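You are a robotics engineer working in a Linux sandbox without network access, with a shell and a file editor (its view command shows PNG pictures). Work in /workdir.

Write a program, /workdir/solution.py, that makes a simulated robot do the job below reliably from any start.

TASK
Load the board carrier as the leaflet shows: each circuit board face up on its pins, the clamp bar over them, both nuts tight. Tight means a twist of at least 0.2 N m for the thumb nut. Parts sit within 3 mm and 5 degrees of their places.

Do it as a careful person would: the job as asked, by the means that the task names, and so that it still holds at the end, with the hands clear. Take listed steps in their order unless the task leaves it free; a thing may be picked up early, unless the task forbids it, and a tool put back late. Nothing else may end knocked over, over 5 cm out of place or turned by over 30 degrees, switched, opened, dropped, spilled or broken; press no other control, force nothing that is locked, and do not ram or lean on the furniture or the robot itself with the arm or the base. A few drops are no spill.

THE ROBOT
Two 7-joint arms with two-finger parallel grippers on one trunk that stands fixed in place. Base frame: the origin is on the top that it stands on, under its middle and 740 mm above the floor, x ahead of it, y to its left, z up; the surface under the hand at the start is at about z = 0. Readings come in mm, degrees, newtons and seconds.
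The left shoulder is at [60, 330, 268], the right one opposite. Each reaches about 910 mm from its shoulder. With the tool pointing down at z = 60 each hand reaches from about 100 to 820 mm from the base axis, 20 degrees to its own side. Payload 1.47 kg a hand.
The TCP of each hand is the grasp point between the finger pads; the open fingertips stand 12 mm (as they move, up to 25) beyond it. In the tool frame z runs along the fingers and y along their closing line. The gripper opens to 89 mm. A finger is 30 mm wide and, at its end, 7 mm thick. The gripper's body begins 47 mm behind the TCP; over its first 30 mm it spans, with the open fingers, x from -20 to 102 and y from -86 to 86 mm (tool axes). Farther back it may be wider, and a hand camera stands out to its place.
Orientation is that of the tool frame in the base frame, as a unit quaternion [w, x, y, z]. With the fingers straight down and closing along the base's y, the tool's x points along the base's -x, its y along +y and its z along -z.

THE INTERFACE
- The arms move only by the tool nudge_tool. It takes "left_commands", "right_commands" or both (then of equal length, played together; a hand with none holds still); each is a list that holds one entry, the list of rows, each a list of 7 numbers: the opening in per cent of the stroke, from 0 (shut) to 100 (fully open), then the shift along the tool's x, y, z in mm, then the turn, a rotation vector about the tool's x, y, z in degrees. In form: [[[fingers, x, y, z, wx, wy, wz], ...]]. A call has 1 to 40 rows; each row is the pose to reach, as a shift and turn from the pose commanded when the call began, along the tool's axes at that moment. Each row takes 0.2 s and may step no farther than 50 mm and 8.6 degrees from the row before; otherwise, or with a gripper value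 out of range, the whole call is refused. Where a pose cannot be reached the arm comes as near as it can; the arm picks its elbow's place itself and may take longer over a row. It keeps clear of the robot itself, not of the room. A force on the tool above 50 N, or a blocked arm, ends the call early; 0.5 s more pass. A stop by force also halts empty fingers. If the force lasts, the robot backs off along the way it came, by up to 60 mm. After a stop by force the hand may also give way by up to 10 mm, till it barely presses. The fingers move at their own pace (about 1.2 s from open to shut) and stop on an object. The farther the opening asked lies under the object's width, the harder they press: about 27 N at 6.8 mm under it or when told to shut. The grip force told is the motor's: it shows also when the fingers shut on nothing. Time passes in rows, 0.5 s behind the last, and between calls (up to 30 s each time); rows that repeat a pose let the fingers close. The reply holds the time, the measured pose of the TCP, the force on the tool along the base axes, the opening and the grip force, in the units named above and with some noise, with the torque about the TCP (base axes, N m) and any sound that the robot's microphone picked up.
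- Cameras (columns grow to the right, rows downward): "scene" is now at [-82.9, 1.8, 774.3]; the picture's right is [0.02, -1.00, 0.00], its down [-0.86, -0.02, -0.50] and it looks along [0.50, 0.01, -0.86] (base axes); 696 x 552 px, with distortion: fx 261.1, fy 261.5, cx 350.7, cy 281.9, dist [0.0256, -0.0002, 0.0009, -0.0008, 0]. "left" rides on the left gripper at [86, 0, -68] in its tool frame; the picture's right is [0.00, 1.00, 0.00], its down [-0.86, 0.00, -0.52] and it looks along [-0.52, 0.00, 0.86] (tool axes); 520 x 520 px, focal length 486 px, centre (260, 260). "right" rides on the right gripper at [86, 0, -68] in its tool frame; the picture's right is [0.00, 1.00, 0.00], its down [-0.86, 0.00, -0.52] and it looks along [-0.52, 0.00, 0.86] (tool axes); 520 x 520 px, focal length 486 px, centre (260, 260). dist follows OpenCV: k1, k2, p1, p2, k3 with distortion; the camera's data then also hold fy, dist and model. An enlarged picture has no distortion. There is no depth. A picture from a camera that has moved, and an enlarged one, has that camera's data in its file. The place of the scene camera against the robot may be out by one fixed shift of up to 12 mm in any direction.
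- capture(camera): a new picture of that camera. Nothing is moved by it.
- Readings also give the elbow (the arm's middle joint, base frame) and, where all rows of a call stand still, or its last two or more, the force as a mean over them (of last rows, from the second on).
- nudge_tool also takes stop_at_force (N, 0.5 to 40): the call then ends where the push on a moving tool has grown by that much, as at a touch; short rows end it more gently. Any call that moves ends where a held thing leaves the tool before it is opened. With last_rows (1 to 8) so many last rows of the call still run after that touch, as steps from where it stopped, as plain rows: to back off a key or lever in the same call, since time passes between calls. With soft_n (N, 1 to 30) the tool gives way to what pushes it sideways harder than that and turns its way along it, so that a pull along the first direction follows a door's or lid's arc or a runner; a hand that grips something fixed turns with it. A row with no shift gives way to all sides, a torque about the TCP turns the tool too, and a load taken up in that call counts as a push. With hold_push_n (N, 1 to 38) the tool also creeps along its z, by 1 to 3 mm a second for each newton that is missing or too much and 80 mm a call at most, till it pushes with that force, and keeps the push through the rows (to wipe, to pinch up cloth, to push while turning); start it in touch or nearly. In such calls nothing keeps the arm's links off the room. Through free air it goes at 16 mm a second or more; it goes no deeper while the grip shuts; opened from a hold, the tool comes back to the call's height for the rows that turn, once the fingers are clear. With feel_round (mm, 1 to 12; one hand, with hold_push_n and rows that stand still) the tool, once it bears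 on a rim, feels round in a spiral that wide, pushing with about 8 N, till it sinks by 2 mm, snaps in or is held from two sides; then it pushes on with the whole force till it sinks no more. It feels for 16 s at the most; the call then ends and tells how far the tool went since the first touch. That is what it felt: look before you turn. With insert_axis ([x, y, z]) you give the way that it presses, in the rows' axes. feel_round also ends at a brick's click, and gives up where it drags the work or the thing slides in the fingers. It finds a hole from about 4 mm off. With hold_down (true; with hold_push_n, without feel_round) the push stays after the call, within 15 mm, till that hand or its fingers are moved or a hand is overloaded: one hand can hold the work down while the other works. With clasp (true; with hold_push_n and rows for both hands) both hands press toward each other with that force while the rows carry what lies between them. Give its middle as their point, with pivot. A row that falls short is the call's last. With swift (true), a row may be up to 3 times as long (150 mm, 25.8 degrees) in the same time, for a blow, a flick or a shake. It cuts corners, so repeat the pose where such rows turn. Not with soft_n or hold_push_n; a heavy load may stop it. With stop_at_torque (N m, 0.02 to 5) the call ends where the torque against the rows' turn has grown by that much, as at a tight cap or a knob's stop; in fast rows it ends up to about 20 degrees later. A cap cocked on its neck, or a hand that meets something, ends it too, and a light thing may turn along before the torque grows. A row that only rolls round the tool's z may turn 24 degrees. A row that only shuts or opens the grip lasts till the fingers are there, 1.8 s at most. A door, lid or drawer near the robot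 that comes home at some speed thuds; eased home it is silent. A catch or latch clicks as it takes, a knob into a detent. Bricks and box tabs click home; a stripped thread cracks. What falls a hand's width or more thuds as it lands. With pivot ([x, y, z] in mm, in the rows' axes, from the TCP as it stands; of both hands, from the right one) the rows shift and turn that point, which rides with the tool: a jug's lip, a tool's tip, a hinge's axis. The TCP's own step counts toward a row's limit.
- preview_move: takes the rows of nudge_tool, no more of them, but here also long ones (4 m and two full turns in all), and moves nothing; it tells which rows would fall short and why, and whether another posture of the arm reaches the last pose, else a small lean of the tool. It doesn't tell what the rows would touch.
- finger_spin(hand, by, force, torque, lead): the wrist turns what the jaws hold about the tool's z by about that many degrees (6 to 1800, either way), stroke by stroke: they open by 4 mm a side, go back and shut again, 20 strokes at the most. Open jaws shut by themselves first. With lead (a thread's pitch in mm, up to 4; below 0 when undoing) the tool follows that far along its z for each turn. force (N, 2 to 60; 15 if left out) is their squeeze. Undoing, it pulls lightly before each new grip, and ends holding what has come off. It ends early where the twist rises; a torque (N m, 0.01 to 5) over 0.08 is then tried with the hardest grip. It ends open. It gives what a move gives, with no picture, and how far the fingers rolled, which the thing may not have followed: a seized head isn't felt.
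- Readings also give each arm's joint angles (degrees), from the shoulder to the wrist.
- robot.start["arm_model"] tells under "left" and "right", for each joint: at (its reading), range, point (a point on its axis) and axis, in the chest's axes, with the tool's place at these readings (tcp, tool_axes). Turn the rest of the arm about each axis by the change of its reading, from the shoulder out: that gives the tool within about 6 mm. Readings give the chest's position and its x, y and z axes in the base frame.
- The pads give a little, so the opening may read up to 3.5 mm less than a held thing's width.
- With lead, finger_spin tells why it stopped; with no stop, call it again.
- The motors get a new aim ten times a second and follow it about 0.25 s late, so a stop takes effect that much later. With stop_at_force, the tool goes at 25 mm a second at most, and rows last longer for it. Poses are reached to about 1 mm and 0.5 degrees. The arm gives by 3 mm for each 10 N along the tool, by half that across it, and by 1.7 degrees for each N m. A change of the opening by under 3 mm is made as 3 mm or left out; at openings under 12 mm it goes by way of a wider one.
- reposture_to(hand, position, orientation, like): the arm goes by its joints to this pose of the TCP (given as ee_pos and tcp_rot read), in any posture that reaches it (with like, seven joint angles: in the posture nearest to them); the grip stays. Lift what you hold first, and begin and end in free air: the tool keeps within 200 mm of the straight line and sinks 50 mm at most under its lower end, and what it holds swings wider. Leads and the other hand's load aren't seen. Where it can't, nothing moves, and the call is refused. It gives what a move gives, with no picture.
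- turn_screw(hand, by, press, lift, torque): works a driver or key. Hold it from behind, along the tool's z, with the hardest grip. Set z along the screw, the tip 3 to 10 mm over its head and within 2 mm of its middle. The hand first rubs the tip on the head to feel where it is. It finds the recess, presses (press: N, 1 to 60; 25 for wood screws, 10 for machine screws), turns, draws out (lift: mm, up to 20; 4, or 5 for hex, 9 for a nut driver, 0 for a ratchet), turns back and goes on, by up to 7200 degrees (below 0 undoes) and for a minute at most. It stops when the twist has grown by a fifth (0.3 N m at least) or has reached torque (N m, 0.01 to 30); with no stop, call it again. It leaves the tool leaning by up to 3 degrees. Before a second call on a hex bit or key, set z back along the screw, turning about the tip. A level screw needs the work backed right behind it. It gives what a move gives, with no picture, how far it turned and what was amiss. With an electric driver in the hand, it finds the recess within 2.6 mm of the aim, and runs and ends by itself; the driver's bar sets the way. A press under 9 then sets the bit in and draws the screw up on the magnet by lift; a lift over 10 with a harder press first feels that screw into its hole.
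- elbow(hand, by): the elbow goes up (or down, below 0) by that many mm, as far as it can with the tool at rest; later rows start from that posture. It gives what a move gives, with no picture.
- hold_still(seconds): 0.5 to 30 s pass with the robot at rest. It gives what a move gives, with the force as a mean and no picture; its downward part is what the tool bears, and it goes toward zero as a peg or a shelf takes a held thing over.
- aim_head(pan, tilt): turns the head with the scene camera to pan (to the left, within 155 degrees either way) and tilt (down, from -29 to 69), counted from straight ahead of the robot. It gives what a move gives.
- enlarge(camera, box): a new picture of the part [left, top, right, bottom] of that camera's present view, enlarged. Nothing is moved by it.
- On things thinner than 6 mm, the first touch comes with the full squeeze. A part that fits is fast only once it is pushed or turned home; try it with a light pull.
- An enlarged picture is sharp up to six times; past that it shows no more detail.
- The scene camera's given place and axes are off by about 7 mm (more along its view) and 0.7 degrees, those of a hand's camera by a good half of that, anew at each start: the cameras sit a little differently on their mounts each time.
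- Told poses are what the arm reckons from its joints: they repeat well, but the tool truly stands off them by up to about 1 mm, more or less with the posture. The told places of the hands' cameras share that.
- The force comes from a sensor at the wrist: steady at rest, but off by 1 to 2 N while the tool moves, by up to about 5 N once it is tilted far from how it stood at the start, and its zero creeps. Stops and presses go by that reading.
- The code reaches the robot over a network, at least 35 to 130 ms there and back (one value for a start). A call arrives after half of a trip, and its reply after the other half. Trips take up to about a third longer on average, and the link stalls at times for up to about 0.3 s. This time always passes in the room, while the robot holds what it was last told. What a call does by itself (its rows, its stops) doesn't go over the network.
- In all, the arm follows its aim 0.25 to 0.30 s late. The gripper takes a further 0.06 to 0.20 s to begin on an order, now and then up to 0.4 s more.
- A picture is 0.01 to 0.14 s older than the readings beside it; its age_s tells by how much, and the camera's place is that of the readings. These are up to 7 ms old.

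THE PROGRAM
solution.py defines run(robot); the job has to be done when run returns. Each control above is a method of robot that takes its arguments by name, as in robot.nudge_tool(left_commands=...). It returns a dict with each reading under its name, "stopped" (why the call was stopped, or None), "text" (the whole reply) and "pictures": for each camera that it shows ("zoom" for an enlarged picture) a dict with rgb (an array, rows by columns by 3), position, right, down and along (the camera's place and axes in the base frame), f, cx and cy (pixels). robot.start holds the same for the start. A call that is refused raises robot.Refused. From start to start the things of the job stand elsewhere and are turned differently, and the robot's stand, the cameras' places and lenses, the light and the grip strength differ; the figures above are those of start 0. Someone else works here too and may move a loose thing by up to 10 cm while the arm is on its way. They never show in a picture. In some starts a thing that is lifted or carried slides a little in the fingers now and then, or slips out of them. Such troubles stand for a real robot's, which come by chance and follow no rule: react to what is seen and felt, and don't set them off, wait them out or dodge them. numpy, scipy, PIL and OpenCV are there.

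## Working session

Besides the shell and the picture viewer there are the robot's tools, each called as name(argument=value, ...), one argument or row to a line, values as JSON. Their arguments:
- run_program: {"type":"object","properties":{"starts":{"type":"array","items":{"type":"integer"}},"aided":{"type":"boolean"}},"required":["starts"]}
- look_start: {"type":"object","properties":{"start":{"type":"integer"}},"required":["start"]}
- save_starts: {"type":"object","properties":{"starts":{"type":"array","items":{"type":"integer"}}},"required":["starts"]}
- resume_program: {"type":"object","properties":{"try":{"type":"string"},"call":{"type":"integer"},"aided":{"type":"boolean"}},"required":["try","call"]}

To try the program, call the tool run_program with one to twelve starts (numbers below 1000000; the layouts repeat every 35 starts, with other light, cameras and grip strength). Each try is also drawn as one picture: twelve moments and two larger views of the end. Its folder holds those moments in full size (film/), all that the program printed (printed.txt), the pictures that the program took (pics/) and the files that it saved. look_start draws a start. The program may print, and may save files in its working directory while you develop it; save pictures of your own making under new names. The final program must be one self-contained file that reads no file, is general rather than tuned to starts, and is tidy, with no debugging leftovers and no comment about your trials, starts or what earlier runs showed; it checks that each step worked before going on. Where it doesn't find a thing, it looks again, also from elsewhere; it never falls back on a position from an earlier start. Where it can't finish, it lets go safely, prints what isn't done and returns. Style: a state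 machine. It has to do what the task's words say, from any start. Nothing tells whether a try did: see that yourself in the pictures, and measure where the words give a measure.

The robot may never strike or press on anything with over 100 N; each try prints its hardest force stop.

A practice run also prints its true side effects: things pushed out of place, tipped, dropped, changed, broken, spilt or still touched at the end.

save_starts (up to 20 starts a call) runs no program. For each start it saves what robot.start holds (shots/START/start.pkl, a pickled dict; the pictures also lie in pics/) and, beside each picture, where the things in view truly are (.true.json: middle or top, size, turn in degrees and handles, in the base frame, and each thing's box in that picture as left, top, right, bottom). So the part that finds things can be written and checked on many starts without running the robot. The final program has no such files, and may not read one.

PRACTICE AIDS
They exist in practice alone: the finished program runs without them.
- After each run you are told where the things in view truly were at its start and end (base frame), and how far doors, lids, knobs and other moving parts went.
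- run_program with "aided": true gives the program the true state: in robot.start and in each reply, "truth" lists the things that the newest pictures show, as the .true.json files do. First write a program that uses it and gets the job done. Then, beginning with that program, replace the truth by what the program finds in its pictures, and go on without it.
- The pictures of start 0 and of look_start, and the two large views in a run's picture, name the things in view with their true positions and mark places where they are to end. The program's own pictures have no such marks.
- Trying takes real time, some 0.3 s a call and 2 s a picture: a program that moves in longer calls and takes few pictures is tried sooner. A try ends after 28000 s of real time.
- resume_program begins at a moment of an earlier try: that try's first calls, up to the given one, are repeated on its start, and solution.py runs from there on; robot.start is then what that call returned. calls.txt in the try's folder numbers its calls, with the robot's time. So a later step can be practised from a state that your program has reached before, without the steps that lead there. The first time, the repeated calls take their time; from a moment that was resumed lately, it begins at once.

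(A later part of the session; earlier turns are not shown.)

```bash
cd /workdir; cat dev/p4.py; cat dev/x2.py dev/dbg.py dev/build.py dev/resume.py
```

```text
# ---------------------------------------------------------------- the job

@dataclass
class Handling:
    width: float    # between the fingers
    depth: float    # of the fingertips under the thing's top
    yaws: tuple     # of the hand against the thing
    top: float      # height of its top where it waits
    entry: float    # how far over its seat it meets the pins or studs
    aside: float    # how far along the tool's x the camera looks at it from


HANDLING = {kind: Handling(wide, 7.5, (90, -90), REST_TOP + BOARD_THICK, PIN_TOP - PAD_TOP, 0)
            for kind, (wide, _) in BOARD_SIZES.items()}
HANDLING['bar'] = Handling(28, 9, (0, 180), BAR_THICK, STUD_TOP - PAD_TOP - BOARD_THICK, 110)
HANDLING['nut'] = Handling(26, 11.5, tuple(range(0, 360, 30)), NUT_TALL,
                           STUD_TOP - PAD_TOP - BOARD_THICK - BAR_THICK, -55)
GOOD = 0.75         # the score from which a sighting is believed
LOOK_HEIGHT = 55.0


@dataclass
class Part:
    name: str
    kind: str
    seat: np.ndarray    # in the carrier's frame
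    side: str = ''
    done: bool = False
    setbacks: int = 0


def grip_pose(kind, yaw, lean=0.0):
    """The tool's pose, in the thing's frame, when it holds that thing."""
    handling = HANDLING[kind]
    depth = min(handling.depth, SHAPES[kind].size[2] - 3 - 15 * abs(np.sin(np.radians(lean)))) if lean else handling.depth
    return (pose_at(z=-depth, yaw=yaw) @ FINGERS_DOWN @ turned([0, lean, 0])
            @ pose_at(z=-tip_reach(handling.width)))


def load_balls(kind, in_hand):
    """Balls round a held thing, in the tool's frame."""
    wide, long, _ = SHAPES[kind].size
    places = [(x, 0, -5) for x in np.linspace(-1, 1, 9) * max(wide - long, 0) / 2]
    radius = np.hypot(min(wide, long), long) / 2
    return np.c_[carry(in_hand, np.unique(places, axis=0)), np.full(len(np.unique(places, axis=0)), radius)]


class State(Enum):
    SURVEY = auto()
    CALIBRATE = auto()
    CHOOSE = auto()
    APPROACH = auto()
    GRASP = auto()
    CARRY = auto()
    INSERT = auto()
    TIGHTEN = auto()
    VERIFY = auto()
    RECOVER = auto()
    FINISH = auto()


class Job:
    def __init__(self, robot):
        self.rig = Rig(robot)
        self.parts = [Part(f'{kind} board on pad {index + 1}', kind, pad_seat(index), side)
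                      for index, (kind, _, _, side) in enumerate(PADS)]
        self.parts += [Part('clamp bar', 'bar', BAR_SEAT), Part('first nut', 'nut', nut_seat(-1)),
                       Part('second nut', 'nut', nut_seat(1))]
        self.part = self.arm = self.grip = self.found = self.in_hand = None
        self.carrier = None
        self.loose = {kind: [] for kind in SHAPES}
        self.scene, self.scene_error = [], np.eye(4)

    def run(self, state=State.SURVEY):
        while state:
            dbg('state', state, self)
            try:
                state = getattr(self, state.name.lower())()
            except Setback as setback:
                print(f'{state.name.lower()}: {setback}')
                state = State.RECOVER if state != State.RECOVER else None

    # ------------------------------------------------------------ finding

    def carrier_shape(self):
        return carrier_shape([i for i in range(len(PADS)) if self.parts[i].done], self.parts[len(PADS)].done)

    def photograph(self):
        """The scene camera's whole view, and the bench in three enlarged pieces."""
        self.rig.call('aim_head', pan=3, tilt=60)
        whole = View(self.rig.picture('scene'))
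        views = [whole]
        for y in (-330, 40, 410):
            pixels = whole.project(np.array([(x, y + dy, 0) for x in (60, 700) for dy in (-210, 210)]))
            box = np.r_[np.maximum(pixels.min(0), 0), np.minimum(pixels.max(0), whole.clear.shape[::-1])]
            views.append(View(self.rig.picture('scene', box)))
        for view in views:
            view.camera = view.told @ self.scene_error
            dbg('view', 'scene', view)
        return views

    def survey(self):
        left = self.rig.arms['left']
        self.rig.room.cabinet = max(self.rig.room.cabinet, (left.balls(left.posture) @ (0, 1, 0, 1)).max() + 15)
        for arm in self.rig.arms.values():
            arm.park()
        self.scene = self.photograph()
        found = search(self.carrier_shape(), self.scene[1:], (120, 560, -280, 380), PLATE_TOP, SCENE, 2)
        dbg('fit', 'carrier', self.carrier_shape(), found[0], self.scene[2])
        if not found or found[0].score < GOOD:
            raise Setback("the carrier isn't seen")
        self.carrier = found[0].pose
        self.map_room()
        return State.CALIBRATE

    def map_room(self):
        room, edge = self.rig.room, find_bench_edge(self.scene[0])
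        leaflet = find_leaflet(self.scene[0], (420, 640, -300, 320))
        room.cabinet = 480.0 if edge is None else edge
        room.leaflet = room.leaflet if leaflet is None else leaflet
        dbg('print', 'room', room.cabinet, as_step(level(room.leaflet, 0)))

    def calibrate(self):
        seen = self.carrier
        self.carrier = level(seen, PLATE_TOP)
        for arm in sorted(self.rig.arms.values(), key=lambda arm: arm.side == self.parts[0].side):
            self.calibrate_hand(arm)
        self.scene_error = inverse(self.scene[0].told) @ self.carrier @ inverse(seen) @ self.scene[0].camera
        dbg('print', 'scene error', as_step(self.scene_error))
        for view in self.scene:
            view.camera = view.told @ self.scene_error
        self.map_room()
        self.find_loose(SHAPES)
        return State.CHOOSE

    def calibrate_hand(self, arm):
        """Look at the carrier from all round, to learn how the hand's camera sits."""
        plans = []
        for yaw in range(0, 360, 20):
            pose = pose_at(*self.carrier[:2, 3], 165, yaw) @ FINGERS_DOWN @ pose_at(x=70)
            plans += filter(None, [arm.plan([pose], STROKE)])
        plans = sorted((plan for plan in plans if plan.cost < 4), key=lambda plan: plan.posture[6])
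        if len(plans) < 6:
            raise Setback(f"the {arm.side} hand can't get round the carrier")
        views = []
        for index in np.linspace(0, len(plans) - 1, 4).round().astype(int):
            arm.travel(plans[index])
            views.append(arm.look())
        shape = self.carrier_shape()
        found = search(shape, views[:1], around(self.carrier, 50), PLATE_TOP, RESTING, 1,
                       yaw_of(self.carrier) + np.arange(-4, 5))
        sighting, mount = calibrate(shape, level(found[0].pose if found else self.carrier, PLATE_TOP), views,
                                    np.array([30, 30, 0.05, 0.01, 0.01, 20]),
                                    np.array([4, 4, 4, 0.4, 0.4, 0.4]), np.array([0.15] * 3 + [0.03] * 3))
        dbg('fit', 'carrier', shape, sighting, views[0])
        dbg('print', 'mount', arm.side, as_step(mount))
        if sighting.score < GOOD:
            raise Setback(f"the {arm.side} camera can't be calibrated")
        arm.mount, self.carrier = mount, sighting.pose

    def find_loose(self, kinds):
        views = self.scene[1:]
        if self.rig.room.leaflet is not None:
            for view in views:
                view.hide(carry(self.rig.room.leaflet, LEAFLET.corners() + (0, LEAFLET_LONG / 2, 0)))
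        cabinet = self.rig.room.cabinet
        for kind in kinds:
            found = search(SHAPES[kind], views, (90, 700, max(cabinet - BENCH_WIDE, -560), min(cabinet, 640)),
                           HANDLING[kind].top, RESTING, 5)
            dbg('print', kind, [(np.round(as_step(s.pose)[[0, 1, 5]]).tolist(), round(float(s.score), 2), round(s.seen, 2)) for s in found if s.score > 0.6])
            seats = [self.carrier @ part.seat for part in self.parts if part.kind == kind and part.done]
            self.loose[kind] = [s.pose for s in found if s.score > 0.85 and s.seen > 0.5
                                and all(apart(s.pose, seat) > 12 for seat in seats)]

    # ------------------------------------------------------------ taking

    def choose(self):
        self.part = next((part for part in self.parts if not part.done), None)
        if self.part is None:
            return State.FINISH
        poses = self.loose[self.part.kind]
        if not poses:
            raise Setback(f"the {self.part.name} isn't seen")
        seat = self.carrier @ self.part.seat
        toward = {'left': 1, 'right': -1, '': 0}[self.part.side]
        poses.sort(key=lambda pose: apart(pose, seat) - 10 * toward * pose[1, 3])
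        self.found = poses.pop(0)
        return State.APPROACH

    def seats(self):
        """The poses in which the part may end."""
        period = SHAPES[self.part.kind].period or 30
        return [self.carrier @ self.part.seat @ pose_at(yaw=yaw) for yaw in np.arange(0, 360, period)]

    def plan_seat(self, arm, grip, near=None):
        """The best plan for bringing the part, held thus, to its seat, and that seat."""
        handling, load = HANDLING[self.part.kind], load_balls(self.part.kind, inverse(grip))
        plans = [(arm.plan([seat @ grip @ pose_at(-30, 0, -LOOK_HEIGHT), seat @ grip],
                           handling.width + 8, load, near), seat) for seat in self.seats()]
        roll = (arm.posture if near is None else near)[6]
        return min(((plan, seat) for plan, seat in plans if plan), default=(None, None),
                   key=lambda pair: pair[0].cost + abs(pair[0].posture[6] - roll) / 200)

    def plan_pick(self):
        kind, handling, choices = self.part.kind, HANDLING[self.part.kind], []
        for arm in self.rig.arms.values():
            for yaw in handling.yaws:
                grip = grip_pose(kind, yaw)
                grasp = self.found @ grip
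                plan = arm.plan([grasp @ pose_at(handling.aside, 0, -LOOK_HEIGHT), grasp], handling.width + 18)
                onward = plan and self.plan_seat(arm, grip, plan.posture)[0]
                if onward:
                    effort = abs(onward.posture[6] - plan.posture[6]) / 200 + apart(grasp, pose_at(60, 330 * arm.out)) / 300
                    choices.append((plan.cost + onward.cost + effort + 0.3 * (arm is not self.arm), arm, grip, plan))
        if not choices:
            raise Setback(f'the {self.part.name} is out of reach')
        return min(choices, key=lambda choice: choice[0])[1:]

    def approach(self):
        self.arm, self.grip, plan = self.plan_pick()
        arm, shape, handling = self.arm, SHAPES[self.part.kind], HANDLING[self.part.kind]
        arm.travel(plan)
        arm.set_opening(handling.width + 18)
        view = arm.look()
        sighting = fit(shape, self.found, [view], RESTING, 9.0)
        dbg('fit', self.part.kind, shape, sighting, view)
        if sighting.score < GOOD:
            raise Setback(f"the {self.part.name} isn't where it was")
        self.found = sighting.pose
        return State.GRASP

    def grasp(self):
        arm, handling = self.arm, HANDLING[self.part.kind]
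        grasp = level(self.found, handling.top) @ self.grip
        arm.glide(grasp @ pose_at(z=-handling.depth - 10))
        if arm.move(grasp, 3, stop_at_force=4):
            raise Setback('a finger met something')
        arm.set_opening(handling.width - 9)
        self.in_hand = inverse(arm.pose) @ self.found
        self.in_hand[1, 3] = 0
        if abs(arm.opening - handling.width + 1) > 4:
            raise Setback(f"the {self.part.name} isn't between the fingers")
        arm.load = load_balls(self.part.kind, self.in_hand)
        arm.glide(raised(arm.aim, 48), 10)
        return State.CARRY

    # ------------------------------------------------------------ fitting

    def carry(self):
        plan, self.seat = self.plan_seat(self.arm, inverse(self.in_hand))
        if plan is None:
            raise Setback(f'the seat of the {self.part.name} is out of reach')
        self.arm.travel(plan)
        return State.INSERT

    def insert(self):
        arm, shape, handling = self.arm, SHAPES[self.part.kind], HANDLING[self.part.kind]
        view = arm.look()
        held = fit(shape, arm.pose @ self.in_hand, [view], ANYHOW, 4.0)
        dbg('fit', 'held', shape, held, view)
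        dbg('print', 'slid', as_step(inverse(self.in_hand) @ inverse(arm.pose) @ held.pose))
        if held.score < 0.6:
            raise Setback(f"the {self.part.name} isn't seen in the hand")
        if self.part.kind == 'bar':
            held.pose = held.pose @ pose_at(x=(inverse(held.pose) @ arm.pose @ self.in_hand)[0, 3])
        self.in_hand = inverse(arm.pose) @ held.pose
        view.hide(carry(held.pose, shape.corners(2)))
        carrier = fit(self.carrier_shape(), self.carrier, [view], RESTING, 4.0)
        dbg('fit', 'carrier', self.carrier_shape(), carrier, view)
        if carrier.score < 0.6:
            raise Setback("the carrier isn't where it was")
        seat = carrier.pose @ inverse(self.carrier) @ self.seat
        self.carrier, self.seat = carrier.pose, seat
        target = seat @ inverse(self.in_hand)
        arm.glide(raised(target, handling.entry + 4))
        arm.move(raised(target, -2), 1.5, stop_at_force=5)
        height = (arm.pose @ self.in_hand)[2, 3] - seat[2, 3]
        dbg('print', 'height', height)
        if self.part.kind == 'nut':
            return State.TIGHTEN
        if height > 3:
            raise Setback(f"the {self.part.name} doesn't go down")
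        arm.set_opening(handling.width + 9)
        arm.load = arm.load[:0]
        return State.VERIFY

    def tighten(self):
        return None

    def verify(self):
        arm, shape = self.arm, SHAPES[self.part.kind]
        arm.glide(raised(arm.aim, LOOK_HEIGHT))
        view = arm.look()
        sighting = fit(shape, self.seat, [view], ANYHOW, 4.0)
        dbg('fit', 'placed', shape, sighting, view)
        dbg('print', 'placed', as_step(inverse(self.seat) @ sighting.pose))
        self.part.done = True
        return State.CHOOSE

    def recover(self):
        return None

    def finish(self):
        for arm in self.rig.arms.values():
            arm.park()


def run(robot):
    Job(robot).run()
def run(robot):
    job,state=restore(robot)
    arm=job.arm; rig=job.rig
    arm.set_opening(44); arm.glide(raised(arm.aim,60))
    job.loose['nut']=[pose_at(481,169,18),pose_at(523,-158,18)]
    Job.tighten=lambda s:None
    def rep(tag,r):
        a=job.arm
        _p(tag,a.pose[:3,3],'yaw %.1f tilt %.2f'%(yaw_of(a.pose),tilt_of(a.pose)),'o',a.opening,'g',a.reading('grip_force'),a.reading('ft_force'),a.reading('ft_torque'),a.posture, r['clock'],(r['stopped'] or '')[:150])
    def roll(angle,lead=0.0,pace=24,tag='roll',**k):
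        a=job.arm; n=int(np.ceil(abs(angle)/pace)); step=np.array([0,0,lead*angle/360,0,0,angle]); j=a.posture[6]
        r=a.nudge(np.outer([*np.arange(1,n+1)/n,1,1],step),**k)
        done=angle
        if r['stopped']:
            est=-a.out*(a.posture[6]-j); done=est+wrap(as_step(inverse(a.aim)@a.pose)[5]-est) if abs(wrap(est))<170 else est
        a.aim=a.aim@pose_at(z=lead*done/360,yaw=done); rep('%s %.0f/%.0f'%(tag,done,angle),r); return done,r['stopped']
    def ahead(): a=job.arm; return 155+a.out*a.posture[6]
    def regrip(o=20):
        a=job.arm; a.set_opening(35); roll(ahead()-310,tag='back'); a.set_opening(o)
    def pull():
        a=job.arm; aim=a.aim; r=a.nudge([[0,0,-1.5,0,0,0]]*4); rep('  pull',r); r=a.nudge([[0,0,1.5,0,0,0]]*2)
    def wind(total,torque=0.1):
        done=0
        while done<total-1:
            if ahead()<30: regrip()
            d,s=roll(min(ahead(),total-done),1.0,stop_at_torque=torque); done+=d
            if s: break
        _p('WOUND',done); return done
    job.run(State.CHOOSE)
    arm=job.arm; arm.move(raised(arm.aim,-0.8)); pull()
    for i in range(4):
        wind(60); pull()
    wind(4.5*360-240); pull()
    arm.set_opening(40); arm.load=arm.load[:0]; first=(arm,arm.aim.copy(),arm.posture); arm.glide(raised(arm.aim,55)); job.part.done=True
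    job.run(State.CHOOSE)
    arm=job.arm; arm.move(raised(arm.aim,-0.8))
    wind(9*360)
    rep('end',rig.call('hold_still',seconds=0.5))
    _p('CALLS',rig._calls)
    if ahead()<100: regrip(17)
    else: arm.set_opening(17)
    for i in range(8):
        roll(5,1.0,tag='probe')
        if abs(arm.reading('ft_torque')[2])>0.3: break
    v=arm.look(); cv2.imwrite('end.png',v.picture['rgb'][...,::-1].copy())
    _p('FIRST',first[0].side,first[1].tolist(),first[2].tolist()); _p('AIM',arm.side,arm.aim.tolist())


# dev only
import pickle as _pickle
_n = [0]
np.set_printoptions(precision=2, suppress=True, linewidth=200)
_log = open('log.txt', 'w')
def _p(*a):
    print(*a, file=_log, flush=True)
_print = print
def print(*a, **k):
    if not k:
        _print(*a, file=_log, flush=True)
    _print(*a, **k)
def dbg(what, *a):
    if what == 'print':
        _p('  ', *a)
    elif what == 'state':
        _p('STATE', a[0].name, a[1].part.name if a[1].part else '', 't=%.0f' % a[1].rig.readings['clock'], 'call', getattr(a[1].rig, '_calls', 0))
        if not hasattr(a[1].rig, '_calls'):
            rig = a[1].rig; rig._calls = 0; old = rig.call
            def call(control, **k):
                r = old(control, **k); rig._calls += 1
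                if control in ('finger_spin',) or r.get('stopped') or 'sound' in r.get('text', '').lower() or 'heard' in r.get('text', '').lower():
                    _p('   TEXT', control, [l for l in r['text'].split('\n') if not l.startswith(('left_', 'right_', 'chest', 'head', 'clock'))])
                return r
            rig.call = call
        try:
            j = a[1]
            _pickle.dump({k: v for k, v in j.__dict__.items() if k not in ('rig', 'scene', 'arm')} | dict(
                state=a[0].name, arm=j.arm and j.arm.side, room=j.rig.room.__dict__,
                arms={s: {k: v for k, v in m.__dict__.items() if k not in ("rig", "chain")} for s, m in j.rig.arms.items()},
                model={s: m.chain.__dict__ for s, m in j.rig.arms.items()},
                parts=[dict(p.__dict__) for p in j.parts], part=j.part and [p is j.part for p in j.parts].index(True)),
                open('job%03d.pkl' % j.rig._calls, 'wb'))
        except Exception as e:
            _p('no dump', e)
    elif what == 'go':
        arm, q, pose, r = a
        _p('   go', arm.side, pose[:3, 3].round(), 'q', q.round(), 'dq', np.abs(arm.posture - q).max().round(1), 'err', as_step(inverse(pose) @ arm.pose), r['stopped'] or '')
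    elif what == 'move':
        arm, t, r = a
        _p('   move', t[:3, 3].round(1), 'err', np.r_[arm.pose[:3, 3] - t[:3, 3], as_step(inverse(t) @ arm.pose)[3:]], 'F', arm.reading('ft_force'), 'o', arm.opening, r['stopped'] or '')
    elif what == 'grip':
        arm, o, r = a
        _p('   grip', o, '->', arm.opening, arm.reading('grip_force'), 'F', arm.reading('ft_force'), r['stopped'] or '')
    elif what == 'view':
        _n[0] += 1
        v = a[1]; v.name = 'v%03d_%s' % (_n[0], a[0])
        _pickle.dump(dict(picture=v.picture, camera=v.camera, clear=np.packbits(v.clear)), open(v.name + '.pkl', 'wb'))
    elif what == 'fit':
        name, shape, s, v = a
        _p('   fit', name, v.name, s.pose[:3, 3], 'yaw %.2f tilt %.2f score %.2f seen %.2f' % (yaw_of(s.pose), tilt_of(s.pose), s.score, s.seen))
        im = np.asarray(v.picture['rgb']).copy(); im[v.clear == 0] = im[v.clear == 0] // 2 + np.array([0, 30, 60], np.uint8)
        im = cv2.resize(im, None, fx=1.5, fy=1.5)
        pts, _, off, found = v.match(shape.edges, s.pose, 0.7)
        for p, o, f in zip(v.project(pts), off, found):
            cv2.circle(im, tuple(int(x) for x in ((p + 0.5) * 1.5 - 0.5) * 8), 10, (0, 255, 0) if f and abs(o) < 1.5 else (0, 120, 255), -1, cv2.LINE_AA, 3)
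        cv2.imwrite('%s_%s.jpg' % (v.name, name), im[..., ::-1])
_view_init = View.__init__
def _init(self, picture, *a, **k):
    _view_init(self, picture, *a, **k); self.picture = picture; self.name = 'v'
View.__init__ = _init
import sys,glob
final='final' in sys.argv
s=''.join(open(f).read() for f in sorted(glob.glob('/workdir/dev/p[0-9].py')))
if final: s=''.join(l for l in s.splitlines(True) if not l.strip().startswith('dbg('))
else: s+=open('/workdir/dev/dbg.py').read()
for f in sys.argv[1:]:
    if f.endswith('.py'): s+='\n'+open(f).read()
open('/workdir/solution.py','w').write(s)
compile(s,'solution.py','exec'); print(len(s.splitlines()),'lines')
"""python dev/resume.py RUN CALL [STATE] -> dev/_resume.py to be appended by build.py"""
import sys,base64,zlib
run,call=sys.argv[1],int(sys.argv[2])
blob=base64.b64encode(zlib.compress(open(f'/workdir/runs/{run}/job{call:03d}.pkl','rb').read())).decode()
state=sys.argv[3] if len(sys.argv)>3 else None
open('/workdir/dev/_resume.py','w').write(f'''
def restore(robot):
    import base64,zlib
    d=_pickle.loads(zlib.decompress(base64.b64decode("{blob}")))
    def chain_init(self,model,chest): self.__dict__.update(model)
    Chain.__init__=chain_init
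    start=dict(robot.start)
    if 'left_ee_pos' not in start: start=dict(robot.hold_still(seconds=0.5))
    start['arm_model']=d.pop('model'); start.setdefault('chest position',[0,0,268])
    start.setdefault('pictures',{{}})
    class Wrap:
        Refused=robot.Refused
        def __getattr__(s,k): return getattr(robot,k)
    w=Wrap(); w.start=start
    job=Job(w)
    job.rig.room.__dict__.update(d.pop('room'))
    for s,m in d.pop('arms').items(): job.rig.arms[s].__dict__.update(m)
    for p,q in zip(job.parts,d.pop('parts')): p.__dict__.update(q)
    i=d.pop('part'); job.part=None if i is None else job.parts[i]
    a=d.pop('arm'); job.arm=a and job.rig.arms[a]
    state=d.pop('state'); job.__dict__.update(d)
    return job,State[{state!r} or state]
def run(robot):
    job,state=restore(robot); job.run(state)
''')
```

```bash
cd /workdir; cat dev/load.py dev/t_survey.py dev/t_kin.py tab.py; python tab.py | head -80; ls runs; nproc; free -g
```

```text
import os,pickle,json,time,glob
here=os.path.dirname(os.path.abspath(__file__))
def dbg(*a,**k): pass
for _f in sorted(glob.glob(here+'/p[0-9].py')):
    exec(compile(open(_f).read(),_f,'exec'))
def pk(f): return pickle.load(open(f,'rb'))
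def truth(s): return json.load(open(f'/workdir/shots/{s}/pics/000_scene.true.json'))['things']
np.set_printoptions(precision=2,suppress=True,linewidth=150)
def loadview(f):
    d=pk(f); v=View(d['picture']); v.camera=d['camera']; v.picture=d['picture']
    v.clear=np.unpackbits(d['clear'])[:v.clear.size].reshape(v.clear.shape).copy(); return v
def overlay(shape,pose,v,scale=1.5):
    im=np.asarray(v.picture['rgb']).copy(); im[v.clear==0]=im[v.clear==0]//2+np.array([0,30,60],np.uint8)
    im=cv2.resize(im,None,fx=scale,fy=scale)
    pts,_,off,found=v.match(shape.edges,pose,0.7)
    for p,o,f in zip(v.project(pts),off,found):
        cv2.circle(im,tuple(int(x) for x in ((p+0.5)*scale-0.5)*8),10,(0,255,0) if f and abs(o)<1.5 else (0,120,255),-1,cv2.LINE_AA,3)
    return im[...,::-1]
import sys; sys.path.insert(0,'/workdir/dev')
from load import *
def near(T,name,pose):
    c=[t for t in T if name in t['name']]
    if not c: return '?'
    t=min(c,key=lambda t:np.hypot(*(np.array(t['centre'][:2])-pose[:2,3])))
    return '%5.0f %5.0f y%5.0f'%(*(pose[:2,3]-t['centre'][:2]),wrap(yaw_of(pose)-t['yaw']))
for s in map(int,sys.argv[1:]):
    d=f'/workdir/runs/009_start{s}/'; T=truth(s)
    t0=time.time()
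    whole=View(pk(d+'s.pkl')['pic']); tiles=[View(pk(d+f't{i}.pkl')['pic']) for i in range(3)]
    print('== start',s,[t.channels[0].shape for t in tiles], tiles[0].focal, whole.focal)
    R=(100,660,-500,620)
    for f in search(carrier_shape(),tiles,(150,450,-200,300),PLATE_TOP,count=2)[:2]:
        print('carrier',near(T,'carrier',f.pose),'%.2f %.2f'%(f.score,f.seen),'%.1f'%(time.time()-t0))
    for k in SHAPES:
        z={'bar':12,'nut':18}.get(k,16.6)
        for f in search(SHAPES[k],tiles,R,z,count=4)[:4]:
            print('%-8s'%k,near(T,k,f.pose),'%.2f %.2f'%(f.score,f.seen),'%.1f'%(time.time()-t0))
    L=find_leaflet(whole,(440,620,-260,280))
    print('leaflet',None if L is None else near(T,'leaflet',L), find_bench_edge(whole),'%.1f'%(time.time()-t0))
import sys; sys.path.insert(0,'/workdir/dev')
from load import *
class Fake:
    def __init__(s,n): s.start=pk(f'/workdir/shots/{n}/start.pkl')
rig=Rig(Fake(0))
for a in rig.arms.values():
    print(a.chain.forward(a.posture[None])[0][0]-a.pose)
    t=time.time(); Q=a.chain.postures(a.pose); print(len(Q),time.time()-t, np.abs(a.chain.forward(Q)[0]-a.pose).max(), np.abs(Q-a.posture).max(1).min())
    t=time.time(); Q,c=a.options(a.pose,89,np.zeros((0,4))); print(time.time()-t,Q[np.argmin(c)],c.min())
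    print(a.balls(PARKED)[10:20])
import json,pickle
for s in range(35):
    t=json.load(open(f'shots/{s}/pics/000_scene.true.json'))['things']
    d=pickle.load(open(f'shots/{s}/start.pkl','rb'))
    print('--',s,d['left_ee_pos'],d['right_ee_pos'],d['head pan, tilt'],d['pictures']['scene']['f'], d['chest position'])
    print('   ','; '.join(f"{x['name'].replace(' circuit board','')} {int(x['centre'][0])},{int(x['centre'][1])},{int(x['centre'][2])} y{int(x['yaw'])}" + (f" s{x['size']}" if s<1 else '') for x in t))
-- 0 [445.0, 126.7, 249.2] [417.4, -199.7, 246.7] [1.3, 59.8] 261.1 [0.1, -0.0, 268.0]
    board carrier 325,-30,20 y-81 s[320.0, 184.0, 41.0]; narrow 352,340,16 y-68 s[34.0, 72.0, 2.0]; large 384,-288,16 y-117 s[50.0, 72.0, 2.0]; small 263,305,16 y-68 s[34.0, 50.0, 2.0]; square 383,262,16 y-68 s[50.0, 50.0, 2.0]; square 469,-331,16 y63 s[50.0, 50.0, 2.0]; narrow 345,-362,16 y63 s[34.0, 72.0, 2.0]; large 294,227,16 y112 s[50.0, 72.0, 2.0]; small 431,-406,16 y63 s[34.0, 50.0, 2.0]; clamp bar 473,-31,6 y-91 s[320.0, 28.0, 12.0]; thumb nut 532,242,9 y94 s[27.0, 27.0, 18.0]; thumb nut 523,-158,9 y-129 s[27.0, 27.0, 18.0]; board rest 407,-347,8 y-117 s[170.0, 190.0, 15.0]; board rest 323,284,8 y-68 s[170.0, 190.0, 15.0]; leaflet 662,-39,133 y-91 s[420.0, 193.0, 265.0]
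-- 1 [382.4, 81.5, 302.3] [422.3, -190.5, 297.2] [-6.4, 60.5] 310.8 [-0.0, 0.0, 267.9]
    board carrier 303,-35,20 y77; narrow 381,338,16 y-86; large 211,-280,16 y-91; small 285,331,16 y-86; square 387,254,16 y-86; square 307,-283,16 y89; narrow 209,-364,16 y89; large 291,247,16 y94; small 305,-367,16 y89; clamp bar 463,-53,6 y-89; thumb nut 516,-99,9 y78; thumb nut 498,-366,9 y175; board rest 258,-323,8 y-91; leaflet 668,1,133 y-91; board rest 336,293,8 y-86
-- 2 [366.5, 137.7, 315.6] [417.4, -200.0, 272.6] [-3.0, 61.4] 337.2 [-0.1, -0.0, 267.9]
    board carrier 292,-9,20 y-92; narrow 332,302,16 y-90; large 186,-331,16 y-59; small 236,302,16 y-90; square 332,218,16 y-90; square 269,-282,16 y121; narrow 229,-403,16 y121; large 236,218,16 y90; small 312,-354,16 y121; clamp bar 472,-97,6 y89; thumb nut 348,413,9 y153; thumb nut 441,-294,9 y113; leaflet 615,-39,133 y-91; board rest 284,260,8 y-90; board rest 249,-343,8 y-59
-- 3 [447.7, 117.9, 280.2] [409.9, -276.7, 257.0] [-16.5, 57.9] 318.9 [0.0, -0.1, 267.9]
    board carrier 273,-31,20 y-97; narrow 459,322,16 y-84; large 203,-283,16 y-105; small 364,312,16 y-84; square 468,239,16 y-84; square 295,-308,16 y75; narrow 181,-364,16 y75; large 373,228,16 y96; small 273,-389,16 y75; clamp bar 461,-122,6 y-94; thumb nut 513,81,9 y-126; thumb nut 527,-342,9 y161; board rest 238,-336,8 y-105; board rest 416,275,8 y-84; leaflet 669,-37,133 y-90
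-- 4 [391.7, 507.3, 302.7] [459.9, 49.1, 242.8] [14.1, 60.3] 350.7 [-0.2, 0.0, 268.0]
    board carrier 291,187,20 y-87; narrow 433,544,16 y-91; large 203,-67,16 y-124; small 337,546,16 y-91; square 431,460,16 y-91; square 282,-122,16 y56; narrow 155,-137,16 y56; large 335,462,16 y89; small 234,-191,16 y56; clamp bar 463,208,6 y-90; thumb nut 619,403,9 y15; thumb nut 504,-28,9 y18; leaflet 662,52,133 y-89; board rest 384,503,8 y-91; board rest 219,-129,8 y-124
-- 5 [488.7, 439.3, 261.3] [381.3, -88.0, 286.7] [3.5, 63.7] 336.4 [-0.0, 0.0, 268.0]
    board carrier 212,84,20 y88; narrow 486,409,16 y-99; large 321,-187,16 y-82; small 391,423,16 y-99; square 474,326,16 y-99; square 416,-173,16 y98; narrow 332,-270,16 y98; large 379,340,16 y81; small 428,-256,16 y98; clamp bar 420,81,6 y-114; thumb nut 158,346,9 y-32; thumb nut 228,-154,9 y15; board rest 433,374,8 y-99; board rest 374,-221,8 y-82; leaflet 625,45,133 y-87
-- 6 [430.0, 170.0, 246.5] [433.7, -162.6, 258.6] [-1.1, 64.4] 348.3 [0.2, -0.1, 268.0]
    board carrier 263,35,20 y146; narrow 410,352,16 y-112; large 276,-205,16 y-94; small 321,389,16 y-112; square 378,275,16 y-112; square 371,-212,16 y86; narrow 269,-288,16 y86; large 289,311,16 y68; small 365,-296,16 y86; clamp bar 489,-78,6 y87; thumb nut 134,236,9 y-3; thumb nut 291,-395,9 y40; board rest 320,-250,8 y-94; leaflet 636,28,133 y-90; board rest 349,332,8 y-112
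-- 7 [381.8, 261.7, 333.9] [456.0, -81.9, 275.7] [7.5, 63.4] 344.4 [0.0, -0.0, 268.1]
    board carrier 257,96,20 y153; narrow 382,402,16 y-90; large 259,-200,16 y-70; small 286,402,16 y-90; square 382,318,16 y-90; square 349,-167,16 y110; narrow 287,-279,16 y110; large 286,318,16 y90; small 377,-246,16 y110; clamp bar 490,94,6 y-86; thumb nut 538,372,9 y33; thumb nut 533,-221,9 y-178; leaflet 650,76,133 y-84; board rest 318,-223,8 y-70; board rest 334,360,8 y-90
-- 8 [395.2, 241.9, 296.8] [385.0, -72.9, 318.2] [4.1, 61.6] 313.9 [0.1, -0.1, 268.1]
    board carrier 285,35,20 y-97; narrow 308,400,16 y-87; large 211,-215,16 y-92; small 212,395,16 y-87; square 312,317,16 y-87; square 307,-219,16 y88; narrow 208,-299,16 y88; large 217,311,16 y93; small 304,-303,16 y88; clamp bar 431,64,6 y-88; thumb nut 492,301,9 y147; thumb nut 431,-185,9 y1; leaflet 586,12,133 y-87; board rest 262,356,8 y-87; board rest 257,-259,8 y-92
-- 9 [429.2, 173.4, 291.2] [428.0, -176.2, 252.0] [-1.9, 64.1] 343.8 [-0.1, -0.2, 268.1]
    board carrier 244,-58,20 y170; narrow 347,340,16 y-63; large 368,-267,16 y-90; small 262,297,16 y-63; square 385,265,16 y-63; square 464,-266,16 y90; narrow 369,-351,16 y90; large 299,222,16 y117; small 465,-350,16 y90; clamp bar 514,25,6 y-94; thumb nut 252,123,9 y137; thumb nut 267,-335,9 y-133; board rest 417,-309,8 y-90; leaflet 669,-42,133 y-90; board rest 323,281,8 y-63
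-- 10 [367.9, 524.8, 349.4] [461.8, 20.8, 345.9] [22.4, 62.3] 309.6 [-0.0, 0.1, 267.8]
    board carrier 272,141,20 y-3; narrow 362,507,16 y-89; large 195,-75,16 y-108; square 364,423,16 y-89; square 287,-104,16 y72; narrow 170,-155,16 y72; small 261,-184,16 y72; clamp bar 490,176,6 y-91; thumb nut 312,327,9 y-113; thumb nut 460,-52,9 y143; board rest 315,463,8 y-89; leaflet 634,203,133 y-87; board rest 228,-130,8 y-108
-- 11 [475.9, 264.7, 251.0] [442.7, -135.7, 285.2] [6.5, 62.0] 311.1 [-0.1, 0.0, 267.9]
    board carrier 296,80,20 y-86; narrow 405,399,16 y-86; large 348,-218,16 y-69; small 309,392,16 y-86; square 411,315,16 y-86; square 437,-183,16 y111; narrow 378,-296,16 y111; large 316,308,16 y94; small 468,-261,16 y111; clamp bar 495,86,6 y-81; thumb nut 336,501,9 y-63; thumb nut 153,-249,9 y-84; leaflet 659,162,133 y-93; board rest 360,353,8 y-86; board rest 408,-240,8 y-69
-- 12 [417.8, 199.8, 270.5] [372.2, -121.4, 313.6] [1.0, 59.0] 262.6 [0.2, -0.1, 267.9]
    board carrier 349,30,20 y-91; narrow 416,370,16 y-104; large 344,-227,16 y-122; small 322,393,16 y-104; square 396,288,16 y-104; square 426,-277,16 y58; narrow 300,-298,16 y58; large 302,311,16 y76; small 382,-348,16 y58; clamp bar 476,25,6 y-90; thumb nut 514,269,9 y112; thumb nut 524,-54,9 y-39; board rest 359,341,8 y-104; leaflet 655,25,133 y-90; board rest 363,-287,8 y-122
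-- 13 [474.3, 405.9, 247.9] [388.2, -51.7, 342.9] [8.4, 59.7] 354.1 [0.0, -0.0, 268.1]
    board carrier 326,88,20 y-89; narrow 441,450,16 y-67; large 389,-144,16 y-91; small 353,412,16 y-67; square 474,373,16 y-67; square 485,-146,16 y89; narrow 388,-228,16 y89; large 386,335,16 y113; small 484,-230,16 y89; clamp bar 458,80,6 y-90; thumb nut 253,336,9 y-66; thumb nut 520,-14,9 y179; board rest 413,393,8 y-67; board rest 437,-187,8 y-91; leaflet 659,118,133 y-90
-- 14 [391.3, 246.9, 342.5] [382.0, -85.8, 322.4] [4.3, 61.3] 359.6 [-0.1, 0.0, 268.1]
    board carrier 326,58,20 y-90; narrow 358,370,16 y-95; large 210,-228,16 y-68; small 263,379,16 y-95; square 350,286,16 y-95; square 299,-192,16 y112; narrow 241,-306,16 y112; large 255,295,16 y85; small 331,-270,16 y112; clamp bar 462,56,6 y95; thumb nut 512,383,9 y39; thumb nut 554,-186,9 y-46; board rest 307,333,8 y-95; leaflet 611,79,133 y-90; board rest 270,-249,8 y-68
-- 15 [374.6, 115.5, 333.5] [403.9, -226.8, 328.5] [2.2, 63.8] 302.6 [-0.0, -0.0, 268.0]
    board carrier 248,-21,20 y55; narrow 341,347,16 y-84; large 321,-268,16 y-94; small 245,337,16 y-84; square 349,263,16 y-84; square 417,-274,16 y86; narrow 316,-352,16 y86; large 254,254,16 y96; small 412,-358,16 y86; clamp bar 457,-21,6 y-90; thumb nut 522,-64,9 y-180; thumb nut 526,-304,9 y-41; board rest 367,-313,8 y-94; board rest 297,300,8 y-84; leaflet 658,-19,133 y-88
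-- 16 [445.9, 123.3, 277.8] [367.9, -134.7, 321.7] [-2.5, 60.6] 344.4 [-0.1, 0.1, 268.0]
    board carrier 245,-29,20 y86; narrow 284,342,16 y-72; large 321,-257,16 y-93; small 193,313,16 y-72; square 310,262,16 y-72; square 417,-262,16 y87; narrow 317,-341,16 y87; large 218,233,16 y108; small 413,-346,16 y87; clamp bar 467,19,6 y-90; thumb nut 624,269,9 y-138; thumb nut 544,-264,9 y18; leaflet 615,19,133 y-88; board rest 367,-301,8 y-93; board rest 251,287,8 y-72
-- 17 [368.8, 131.6, 344.0] [414.8, -281.4, 280.2] [-5.2, 60.3] 309.6 [-0.1, 0.2, 267.9]
    board carrier 282,-28,20 y-97; narrow 289,338,16 y-85; large 308,-276,16 y-115; small 193,329,16 y-85; square 296,254,16 y-85; square 396,-317,16 y65; narrow 273,-352,16 y65; large 201,246,16 y95; small 360,-393,16 y65; clamp bar 500,-122,6 y94; thumb nut 419,298,9 y15; thumb nut 573,-327,9 y153; board rest 334,-334,8 y-115; leaflet 641,-52,133 y-91; board rest 245,292,8 y-85
-- 18 [484.4, 420.4, 302.3] [389.4, -37.3, 276.4] [18.1, 62.3] 360.7 [0.0, -0.0, 268.0]
    board carrier 367,111,20 y80; narrow 331,445,16 y-116; large 312,-129,16 y-94; square 295,370,16 y-116; square 408,-135,16 y86; narrow 307,-213,16 y86; small 403,-219,16 y86; clamp bar 185,127,6 y-100; thumb nut 518,43,9 y-92; thumb nut 508,-179,9 y-144; board rest 357,-174,8 y-94; board rest 270,429,8 y-116; leaflet 663,134,133 y-89
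-- 19 [443.3, 227.8, 279.9] [371.9, -123.2, 309.4] [1.0, 61.7] 330.9 [0.0, -0.1, 268.1]
    board carrier 285,17,20 y-83; narrow 321,338,16 y-87; large 275,-217,16 y-88; small 225,333,16 y-87; square 326,255,16 y-87; square 371,-213,16 y92; narrow 278,-301,16 y92; large 230,249,16 y93; small 374,-297,16 y92; clamp bar 444,47,6 y-89; thumb nut 468,365,9 y3; thumb nut 277,-390,9 y22; board rest 275,294,8 y-87; board rest 325,-257,8 y-88; leaflet 607,-11,133 y-94
-- 20 [434.6, 158.6, 248.0] [393.6, -243.5, 321.2] [-4.0, 61.6] 326.2 [0.1, -0.0, 268.0]
    board carrier 320,-24,20 y-90; narrow 274,338,16 y-72; large 209,-308,16 y-87; small 183,308,16 y-72; square 300,258,16 y-72; square 304,-303,16 y93; narrow 213,-392,16 y93; large 209,228,16 y108; small 309,-387,16 y93; clamp bar 484,-34,6 y-99; thumb nut 437,305,9 y62; thumb nut 442,-381,9 y-41; leaflet 651,-21,133 y-94; board rest 241,283,8 y-72; board rest 259,-347,8 y-87
-- 21 [388.5, 52.5, 323.5] [402.0, -229.3, 324.3] [-0.8, 61.2] 263.6 [0.0, 0.1, 268.0]
    board carrier 257,-68,20 y76; narrow 332,268,16 y-100; large 236,-340,16 y-78; small 237,285,16 y-100; square 317,186,16 y-100; square 330,-320,16 y102; narrow 254,-422,16 y102; large 223,202,16 y80; small 348,-402,16 y102; clamp bar 430,-8,6 y-86; thumb nut 550,205,9 y-59; thumb nut 451,-359,9 y-148; leaflet 605,-75,133 y-90; board rest 292,-371,8 y-78; board rest 277,235,8 y-100
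-- 22 [444.7, 128.1, 285.6] [382.9, -260.4, 326.6] [0.9, 65.0] 271.3 [-0.0, -0.1, 268.0]
    board carrier 246,-35,20 y143; narrow 409,287,16 y-90; large 245,-286,16 y-96; small 313,287,16 y-90; square 409,203,16 y-90; square 340,-296,16 y84; narrow 236,-370,16 y84; large 313,203,16 y90; small 332,-379,16 y84; clamp bar 465,-31,6 y-88; thumb nut 353,393,9 y180; thumb nut 516,-248,9 y-174; leaflet 630,56,133 y-96; board rest 361,245,8 y-90; board rest 288,-333,8 y-96
-- 23 [454.4, 440.1, 329.5] [462.1, 29.2, 268.2] [16.8, 62.4] 303.0 [0.1, -0.1, 267.8]
    board carrier 302,113,20 y-95; narrow 326,456,16 y-77; large 214,-137,16 y-108; square 345,374,16 y-77; square 305,-166,16 y72; narrow 188,-217,16 y72; large 252,352,16 y103; small 279,-246,16 y72; clamp bar 462,274,6 y-86; thumb nut 519,325,9 y-102; thumb nut 448,45,9 y-175; leaflet 621,72,133 y-87; board rest 289,404,8 y-77; board rest 247,-192,8 y-108
-- 24 [453.8, 201.1, 309.1] [405.6, -222.3, 300.5] [1.3, 59.9] 294.9 [0.0, -0.0, 267.9]
    board carrier 266,-16,20 y90; narrow 294,332,16 y-85; large 274,-288,16 y-116; small 198,325,16 y-85; square 300,249,16 y-85; square 360,-329,16 y64; narrow 237,-363,16 y64; large 205,241,16 y95; small 324,-405,16 y64; clamp bar 450,52,6 y-94; thumb nut 549,244,9 y-26; thumb nut 459,-155,9 y-12; board rest 299,-346,8 y-116; leaflet 631,-77,133 y-97; board rest 249,287,8 y-85
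-- 25 [573.7, 66.0, 266.0] [450.5, -377.4, 305.8] [-7.3, 60.4] 327.6 [-0.1, -0.1, 268.0]
    board carrier 307,-75,20 y-76; narrow 374,259,16 y-94; large 205,-352,16 y-74; small 278,265,16 y-94; square 369,175,16 y-94; square 297,-326,16 y106; large 273,181,16 y86; small 320,-407,16 y106; clamp bar 501,-81,6 y-94; thumb nut 553,276,9 y141; thumb nut 500,-394,9 y113; leaflet 656,-175,133 y-88; board rest 262,-380,8 y-74; board rest 324,220,8 y-94
-- 26 [377.4, 104.0, 327.0] [353.7, -167.9, 324.5] [-15.6, 65.2] 338.5 [0.0, -0.0, 267.9]
    board carrier 254,-35,20 y-168; narrow 344,242,16 y-101; large 269,-229,16 y-97; small 250,260,16 y-101; square 328,159,16 y-101; square 364,-240,16 y83; narrow 259,-312,16 y83; large 234,178,16 y79; small 355,-324,16 y83; clamp bar 490,39,6 y101; thumb nut 475,258,9 y-164; board rest 312,-276,8 y-97; board rest 289,210,8 y-101; leaflet 663,54,133 y-91
-- 27 [395.4, 239.2, 304.9] [377.9, -104.9, 330.8] [7.3, 63.9] 317.5 [0.1, -0.1, 268.0]
    board carrier 273,43,20 y-8; narrow 394,442,16 y-87; large 316,-171,16 y-105; small 298,437,16 y-87; square 399,358,16 y-87; square 409,-196,16 y75; narrow 295,-253,16 y75; large 303,353,16 y93; small 388,-277,16 y75; clamp bar 476,75,6 y-90; thumb nut 273,254,9 y142; thumb nut 183,-159,9 y-24; board rest 349,398,8 y-87; board rest 352,-224,8 y-105; leaflet 638,-55,133 y-83
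-- 28 [453.4, 271.7, 280.6] [428.9, -174.9, 285.0] [1.0, 60.7] 282.3 [-0.0, 0.0, 268.0]
    board carrier 343,34,20 y-88; narrow 387,377,16 y-88; large 203,-255,16 y-73; small 291,373,16 y-88; square 390,293,16 y-88; square 295,-227,16 y107; narrow 228,-335,16 y107; large 294,289,16 y92; small 319,-307,16 y107; clamp bar 499,74,6 y-100; thumb nut 475,272,9 y105; thumb nut 200,23,9 y80; board rest 341,333,8 y-88; board rest 261,-281,8 y-73; leaflet 665,26,133 y-92
-- 29 [363.0, 146.2, 340.5] [353.9, -167.2, 336.3] [-4.6, 64.0] 361.9 [-0.1, -0.0, 267.9]
    board carrier 203,-30,20 y73; narrow 376,341,16 y-78; large 308,-290,16 y-113; small 282,321,16 y-78; square 394,259,16 y-78; square 396,-327,16 y67; narrow 275,-368,16 y67; large 300,239,16 y102; small 364,-405,16 y67; clamp bar 428,-7,6 y-79; thumb nut 536,-69,9 y-68; thumb nut 512,-210,9 y-63; board rest 338,290,8 y-78; board rest 336,-347,8 y-113; leaflet 667,-9,133 y-90
-- 30 [381.6, 261.2, 293.2] [389.1, -44.3, 336.9] [4.4, 60.7] 359.2 [-0.0, -0.0, 268.0]
    board carrier 337,72,20 y-88; narrow 359,387,16 y-119; large 231,-186,16 y-121; small 275,433,16 y-119; square 318,314,16 y-119; square 313,-235,16 y59; narrow 187,-258,16 y59; large 234,360,16 y61; small 270,-307,16 y59; clamp bar 471,11,6 y-87; thumb nut 478,387,9 y-140; thumb nut 596,-188,9 y81; board rest 297,374,8 y-119; leaflet 643,74,133 y-84; board rest 250,-246,8 y-121
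-- 31 [442.1, 403.7, 240.6] [387.4, -55.7, 297.3] [13.3, 64.0] 298.2 [0.1, -0.0, 268.1]
    board carrier 217,63,20 y-89; narrow 345,392,16 y-126; large 247,-188,16 y-105; square 296,324,16 y-126; square 339,-212,16 y75; narrow 225,-269,16 y75; small 318,-293,16 y75; clamp bar 426,75,6 y-90; thumb nut 365,228,9 y101; thumb nut 440,-201,9 y-126; board rest 282,386,8 y-126; leaflet 580,90,133 y-97; board rest 282,-240,8 y-105
-- 32 [464.3, 264.8, 255.9] [425.0, -184.3, 308.4] [1.7, 64.5] 274.7 [0.1, 0.1, 267.9]
    board carrier 216,25,20 y-110; narrow 367,357,16 y-87; large 321,-248,16 y-114; small 271,351,16 y-87; square 372,273,16 y-87; square 408,-287,16 y66; narrow 287,-325,16 y66; large 276,268,16 y93; small 374,-363,16 y66; clamp bar 501,-41,6 y89; thumb nut 157,350,9 y0; thumb nut 393,-62,9 y14; board rest 322,312,8 y-87; board rest 347,-306,8 y-114; leaflet 645,-29,133 y-89
-- 33 [375.3, 113.0, 296.6] [439.4, -275.8, 244.7] [-0.7, 62.2] 306.4 [0.2, 0.0, 267.9]
    board carrier 222,-26,20 y84; narrow 292,333,16 y-93; large 364,-307,16 y-90; small 196,339,16 y-93; square 287,249,16 y-93; square 460,-306,16 y90; narrow 365,-391,16 y90; large 192,255,16 y87; small 461,-390,16 y90; clamp bar 460,-44,6 y-90; thumb nut 442,329,9 y91; thumb nut 406,39,9 y-21; board rest 412,-349,8 y-90; leaflet 616,53,133 y-94; board rest 242,294,8 y-93
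-- 34 [410.8, 492.2, 310.1] [389.4, -42.6, 292.3] [9.0, 62.4] 264.8 [-0.1, 0.1, 267.9]
    board carrier 258,120,20 y-100; narrow 335,489,16 y-74; large 236,-118,16 y-90; square 358,409,16 y-74; square 332,-118,16 y90; narrow 236,-202,16 y90; large 266,382,16 y106; small 332,-202,16 y90; clamp bar 418,66,6 y-90; thumb nut 484,355,9 y46; thumb nut 417,-273,9 y-75; leaflet 577,3,133 y-95; board rest 284,-160,8 y-90; board rest 300,436,8 y-74
002_start1
004_start0
005_start0
006_start0
007_start0
008_start0
009_start10
009_start16
009_start18
009_start2
009_start25
009_start26
009_start32
009_start4
009_start9
010_start0
011_start0
012_start0
013_start0
014_start0
2
               total        used        free      shared  buff/cache   available
Mem:               3           0           3           0           0           3
Swap:              0           0           0
```

View /workdir/start0/pics/000_scene.png

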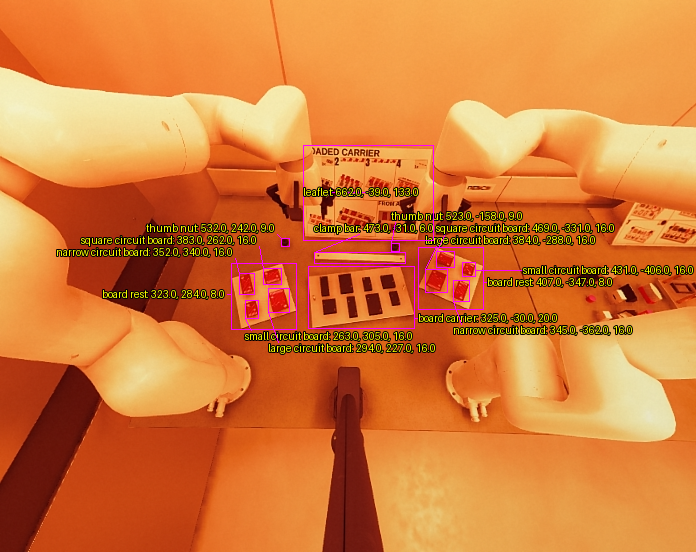

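```bash
cd /workdir; ls runs/014_start0 | head -50; grep -n "fit\|slid\|height" runs/014_start0/log.txt | cut -c1-200; grep -n "probe\|end " runs/014_start0/log.txt | cut -c1-220; tail -5 runs/014_start0/calls.txt | cut -c1-300; cat runs/014_start0/printed.txt | tail -5
```

```text
calls.txt
end.png
film
film.png
job000.pkl
job004.pkl
job008.pkl
job010.pkl
job013.pkl
job052.pkl
job057.pkl
job061.pkl
job063.pkl
job066.pkl
log.txt
pics
printed.txt
solution.py
v001_left.pkl
v001_left_nut.jpg
v002_left.pkl
v002_left_carrier.jpg
v002_left_held.jpg
v003_right.pkl
v003_right_nut.jpg
v004_right.pkl
v004_right_carrier.jpg
v004_right_held.jpg
v005_right.pkl
9:   fit nut v001_left [481.01 169.23  19.7 ] yaw -0.00 tilt 0.00 score 0.87 seen 1.00
20:   fit held v002_left [278.23  96.13 107.  ] yaw -20.13 tilt 0.40 score 0.85 seen 0.72
21:   slid [ 0.69  0.61 -0.5  -0.46  0.14 -0.01]
22:   fit carrier v002_left [324.81 -30.63  10.95] yaw -80.74 tilt 0.10 score 0.91 seen 0.21
26:   height 6.9115622987608845
73:   fit nut v003_right [ 523.83 -157.05   19.59] yaw -0.00 tilt 0.01 score 0.75 seen 1.00
84:   fit held v004_right [ 329.96 -151.67  107.8 ] yaw 9.17 tilt 0.61 score 0.87 seen 0.72
85:   slid [ 0.63  0.04 -0.29  0.64 -0.52  0.01]
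86:   fit carrier v004_right [324.36 -28.41  11.25] yaw -80.20 tilt 0.10 score 0.87 seen 0.38
90:   height 6.309310694628195
124:end [ 348.5 -172.9   65.3] yaw -26.2 tilt 0.73 o 26.4 g 25.2 [-2.1  1.8  0. ] [-0.14  0.08 -0.03] [ 18.4  -8.1  10.7 156.7   2.5  31.9  53. ] 525.0 
127:probe 5/5 [ 349.  -173.2   65.3] yaw -31.0 tilt 0.67 o 26.0 g 23.8 [-1.1 -1.1  0.7] [ 0.05 -0.04 -0.01] [ 17.9  -8.1  11.  156.7   3.   31.9  57.2] 527.5 
128:probe 5/5 [ 349.2 -173.6   65.1] yaw -35.9 tilt 0.51 o 25.2 g 23.0 [ 0.1  0.1 -0.3] [ 0.02 -0.02 -0.04] [ 17.5  -8.1  11.4 156.8   3.4  31.8  61.8] 528.8 
129:probe 5/5 [ 349.2 -173.6   65.1] yaw -41.0 tilt 0.57 o 25.2 g 22.5 [-0.5 -0.9  0.5] [ 0.05 -0.01  0.06] [ 16.9  -8.2  12.  156.8   3.3  31.7  67. ] 530.1 
130:probe 5/5 [ 349.1 -173.6   65.1] yaw -45.9 tilt 0.49 o 25.2 g 21.7 [-0.2 -0.7  0.1] [-0.03 -0.06  0.1 ] [ 16.5  -8.2  12.5 156.9   3.6  31.6  71.6] 531.4 
131:probe 5/5 [ 349.  -173.6   65.1] yaw -50.6 tilt 0.32 o 24.8 g 22.3 [-0.4 -0.7  0. ] [ 0.11 -0.07  0.16] [ 16.   -8.3  13.  157.    3.6  31.5  76.4] 532.7 
132:probe 5/5 [ 349.  -173.7   65.1] yaw -55.8 tilt 0.16 o 24.8 g 21.4 [-0.4 -0.3  0. ] [ 0.14 -0.01  0.18] [ 15.5  -8.4  13.5 157.1   3.9  31.4  81.3] 534.0 
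133:probe 5/5 [ 348.9 -173.7   65.1] yaw -60.7 tilt 0.23 o 24.8 g 22.1 [ 0.  -0.2 -0.1] [0.   0.   0.27] [ 15.   -8.4  14.1 157.1   3.8  31.4  86.2] 535.2 
134:probe 5/5 [ 348.9 -173.6   65.1] yaw -65.5 tilt 0.57 o 25.2 g 22.6 [-1.3 -0.4  0.5] [ 0.09 -0.04  0.25] [ 14.4  -8.3  14.8 156.8   3.6  31.7  91.4] 536.5 
294 532.7 s nudge_tool
295 534.0 s nudge_tool
296 535.2 s nudge_tool
297 536.5 s nudge_tool
298 536.6 s capture
```

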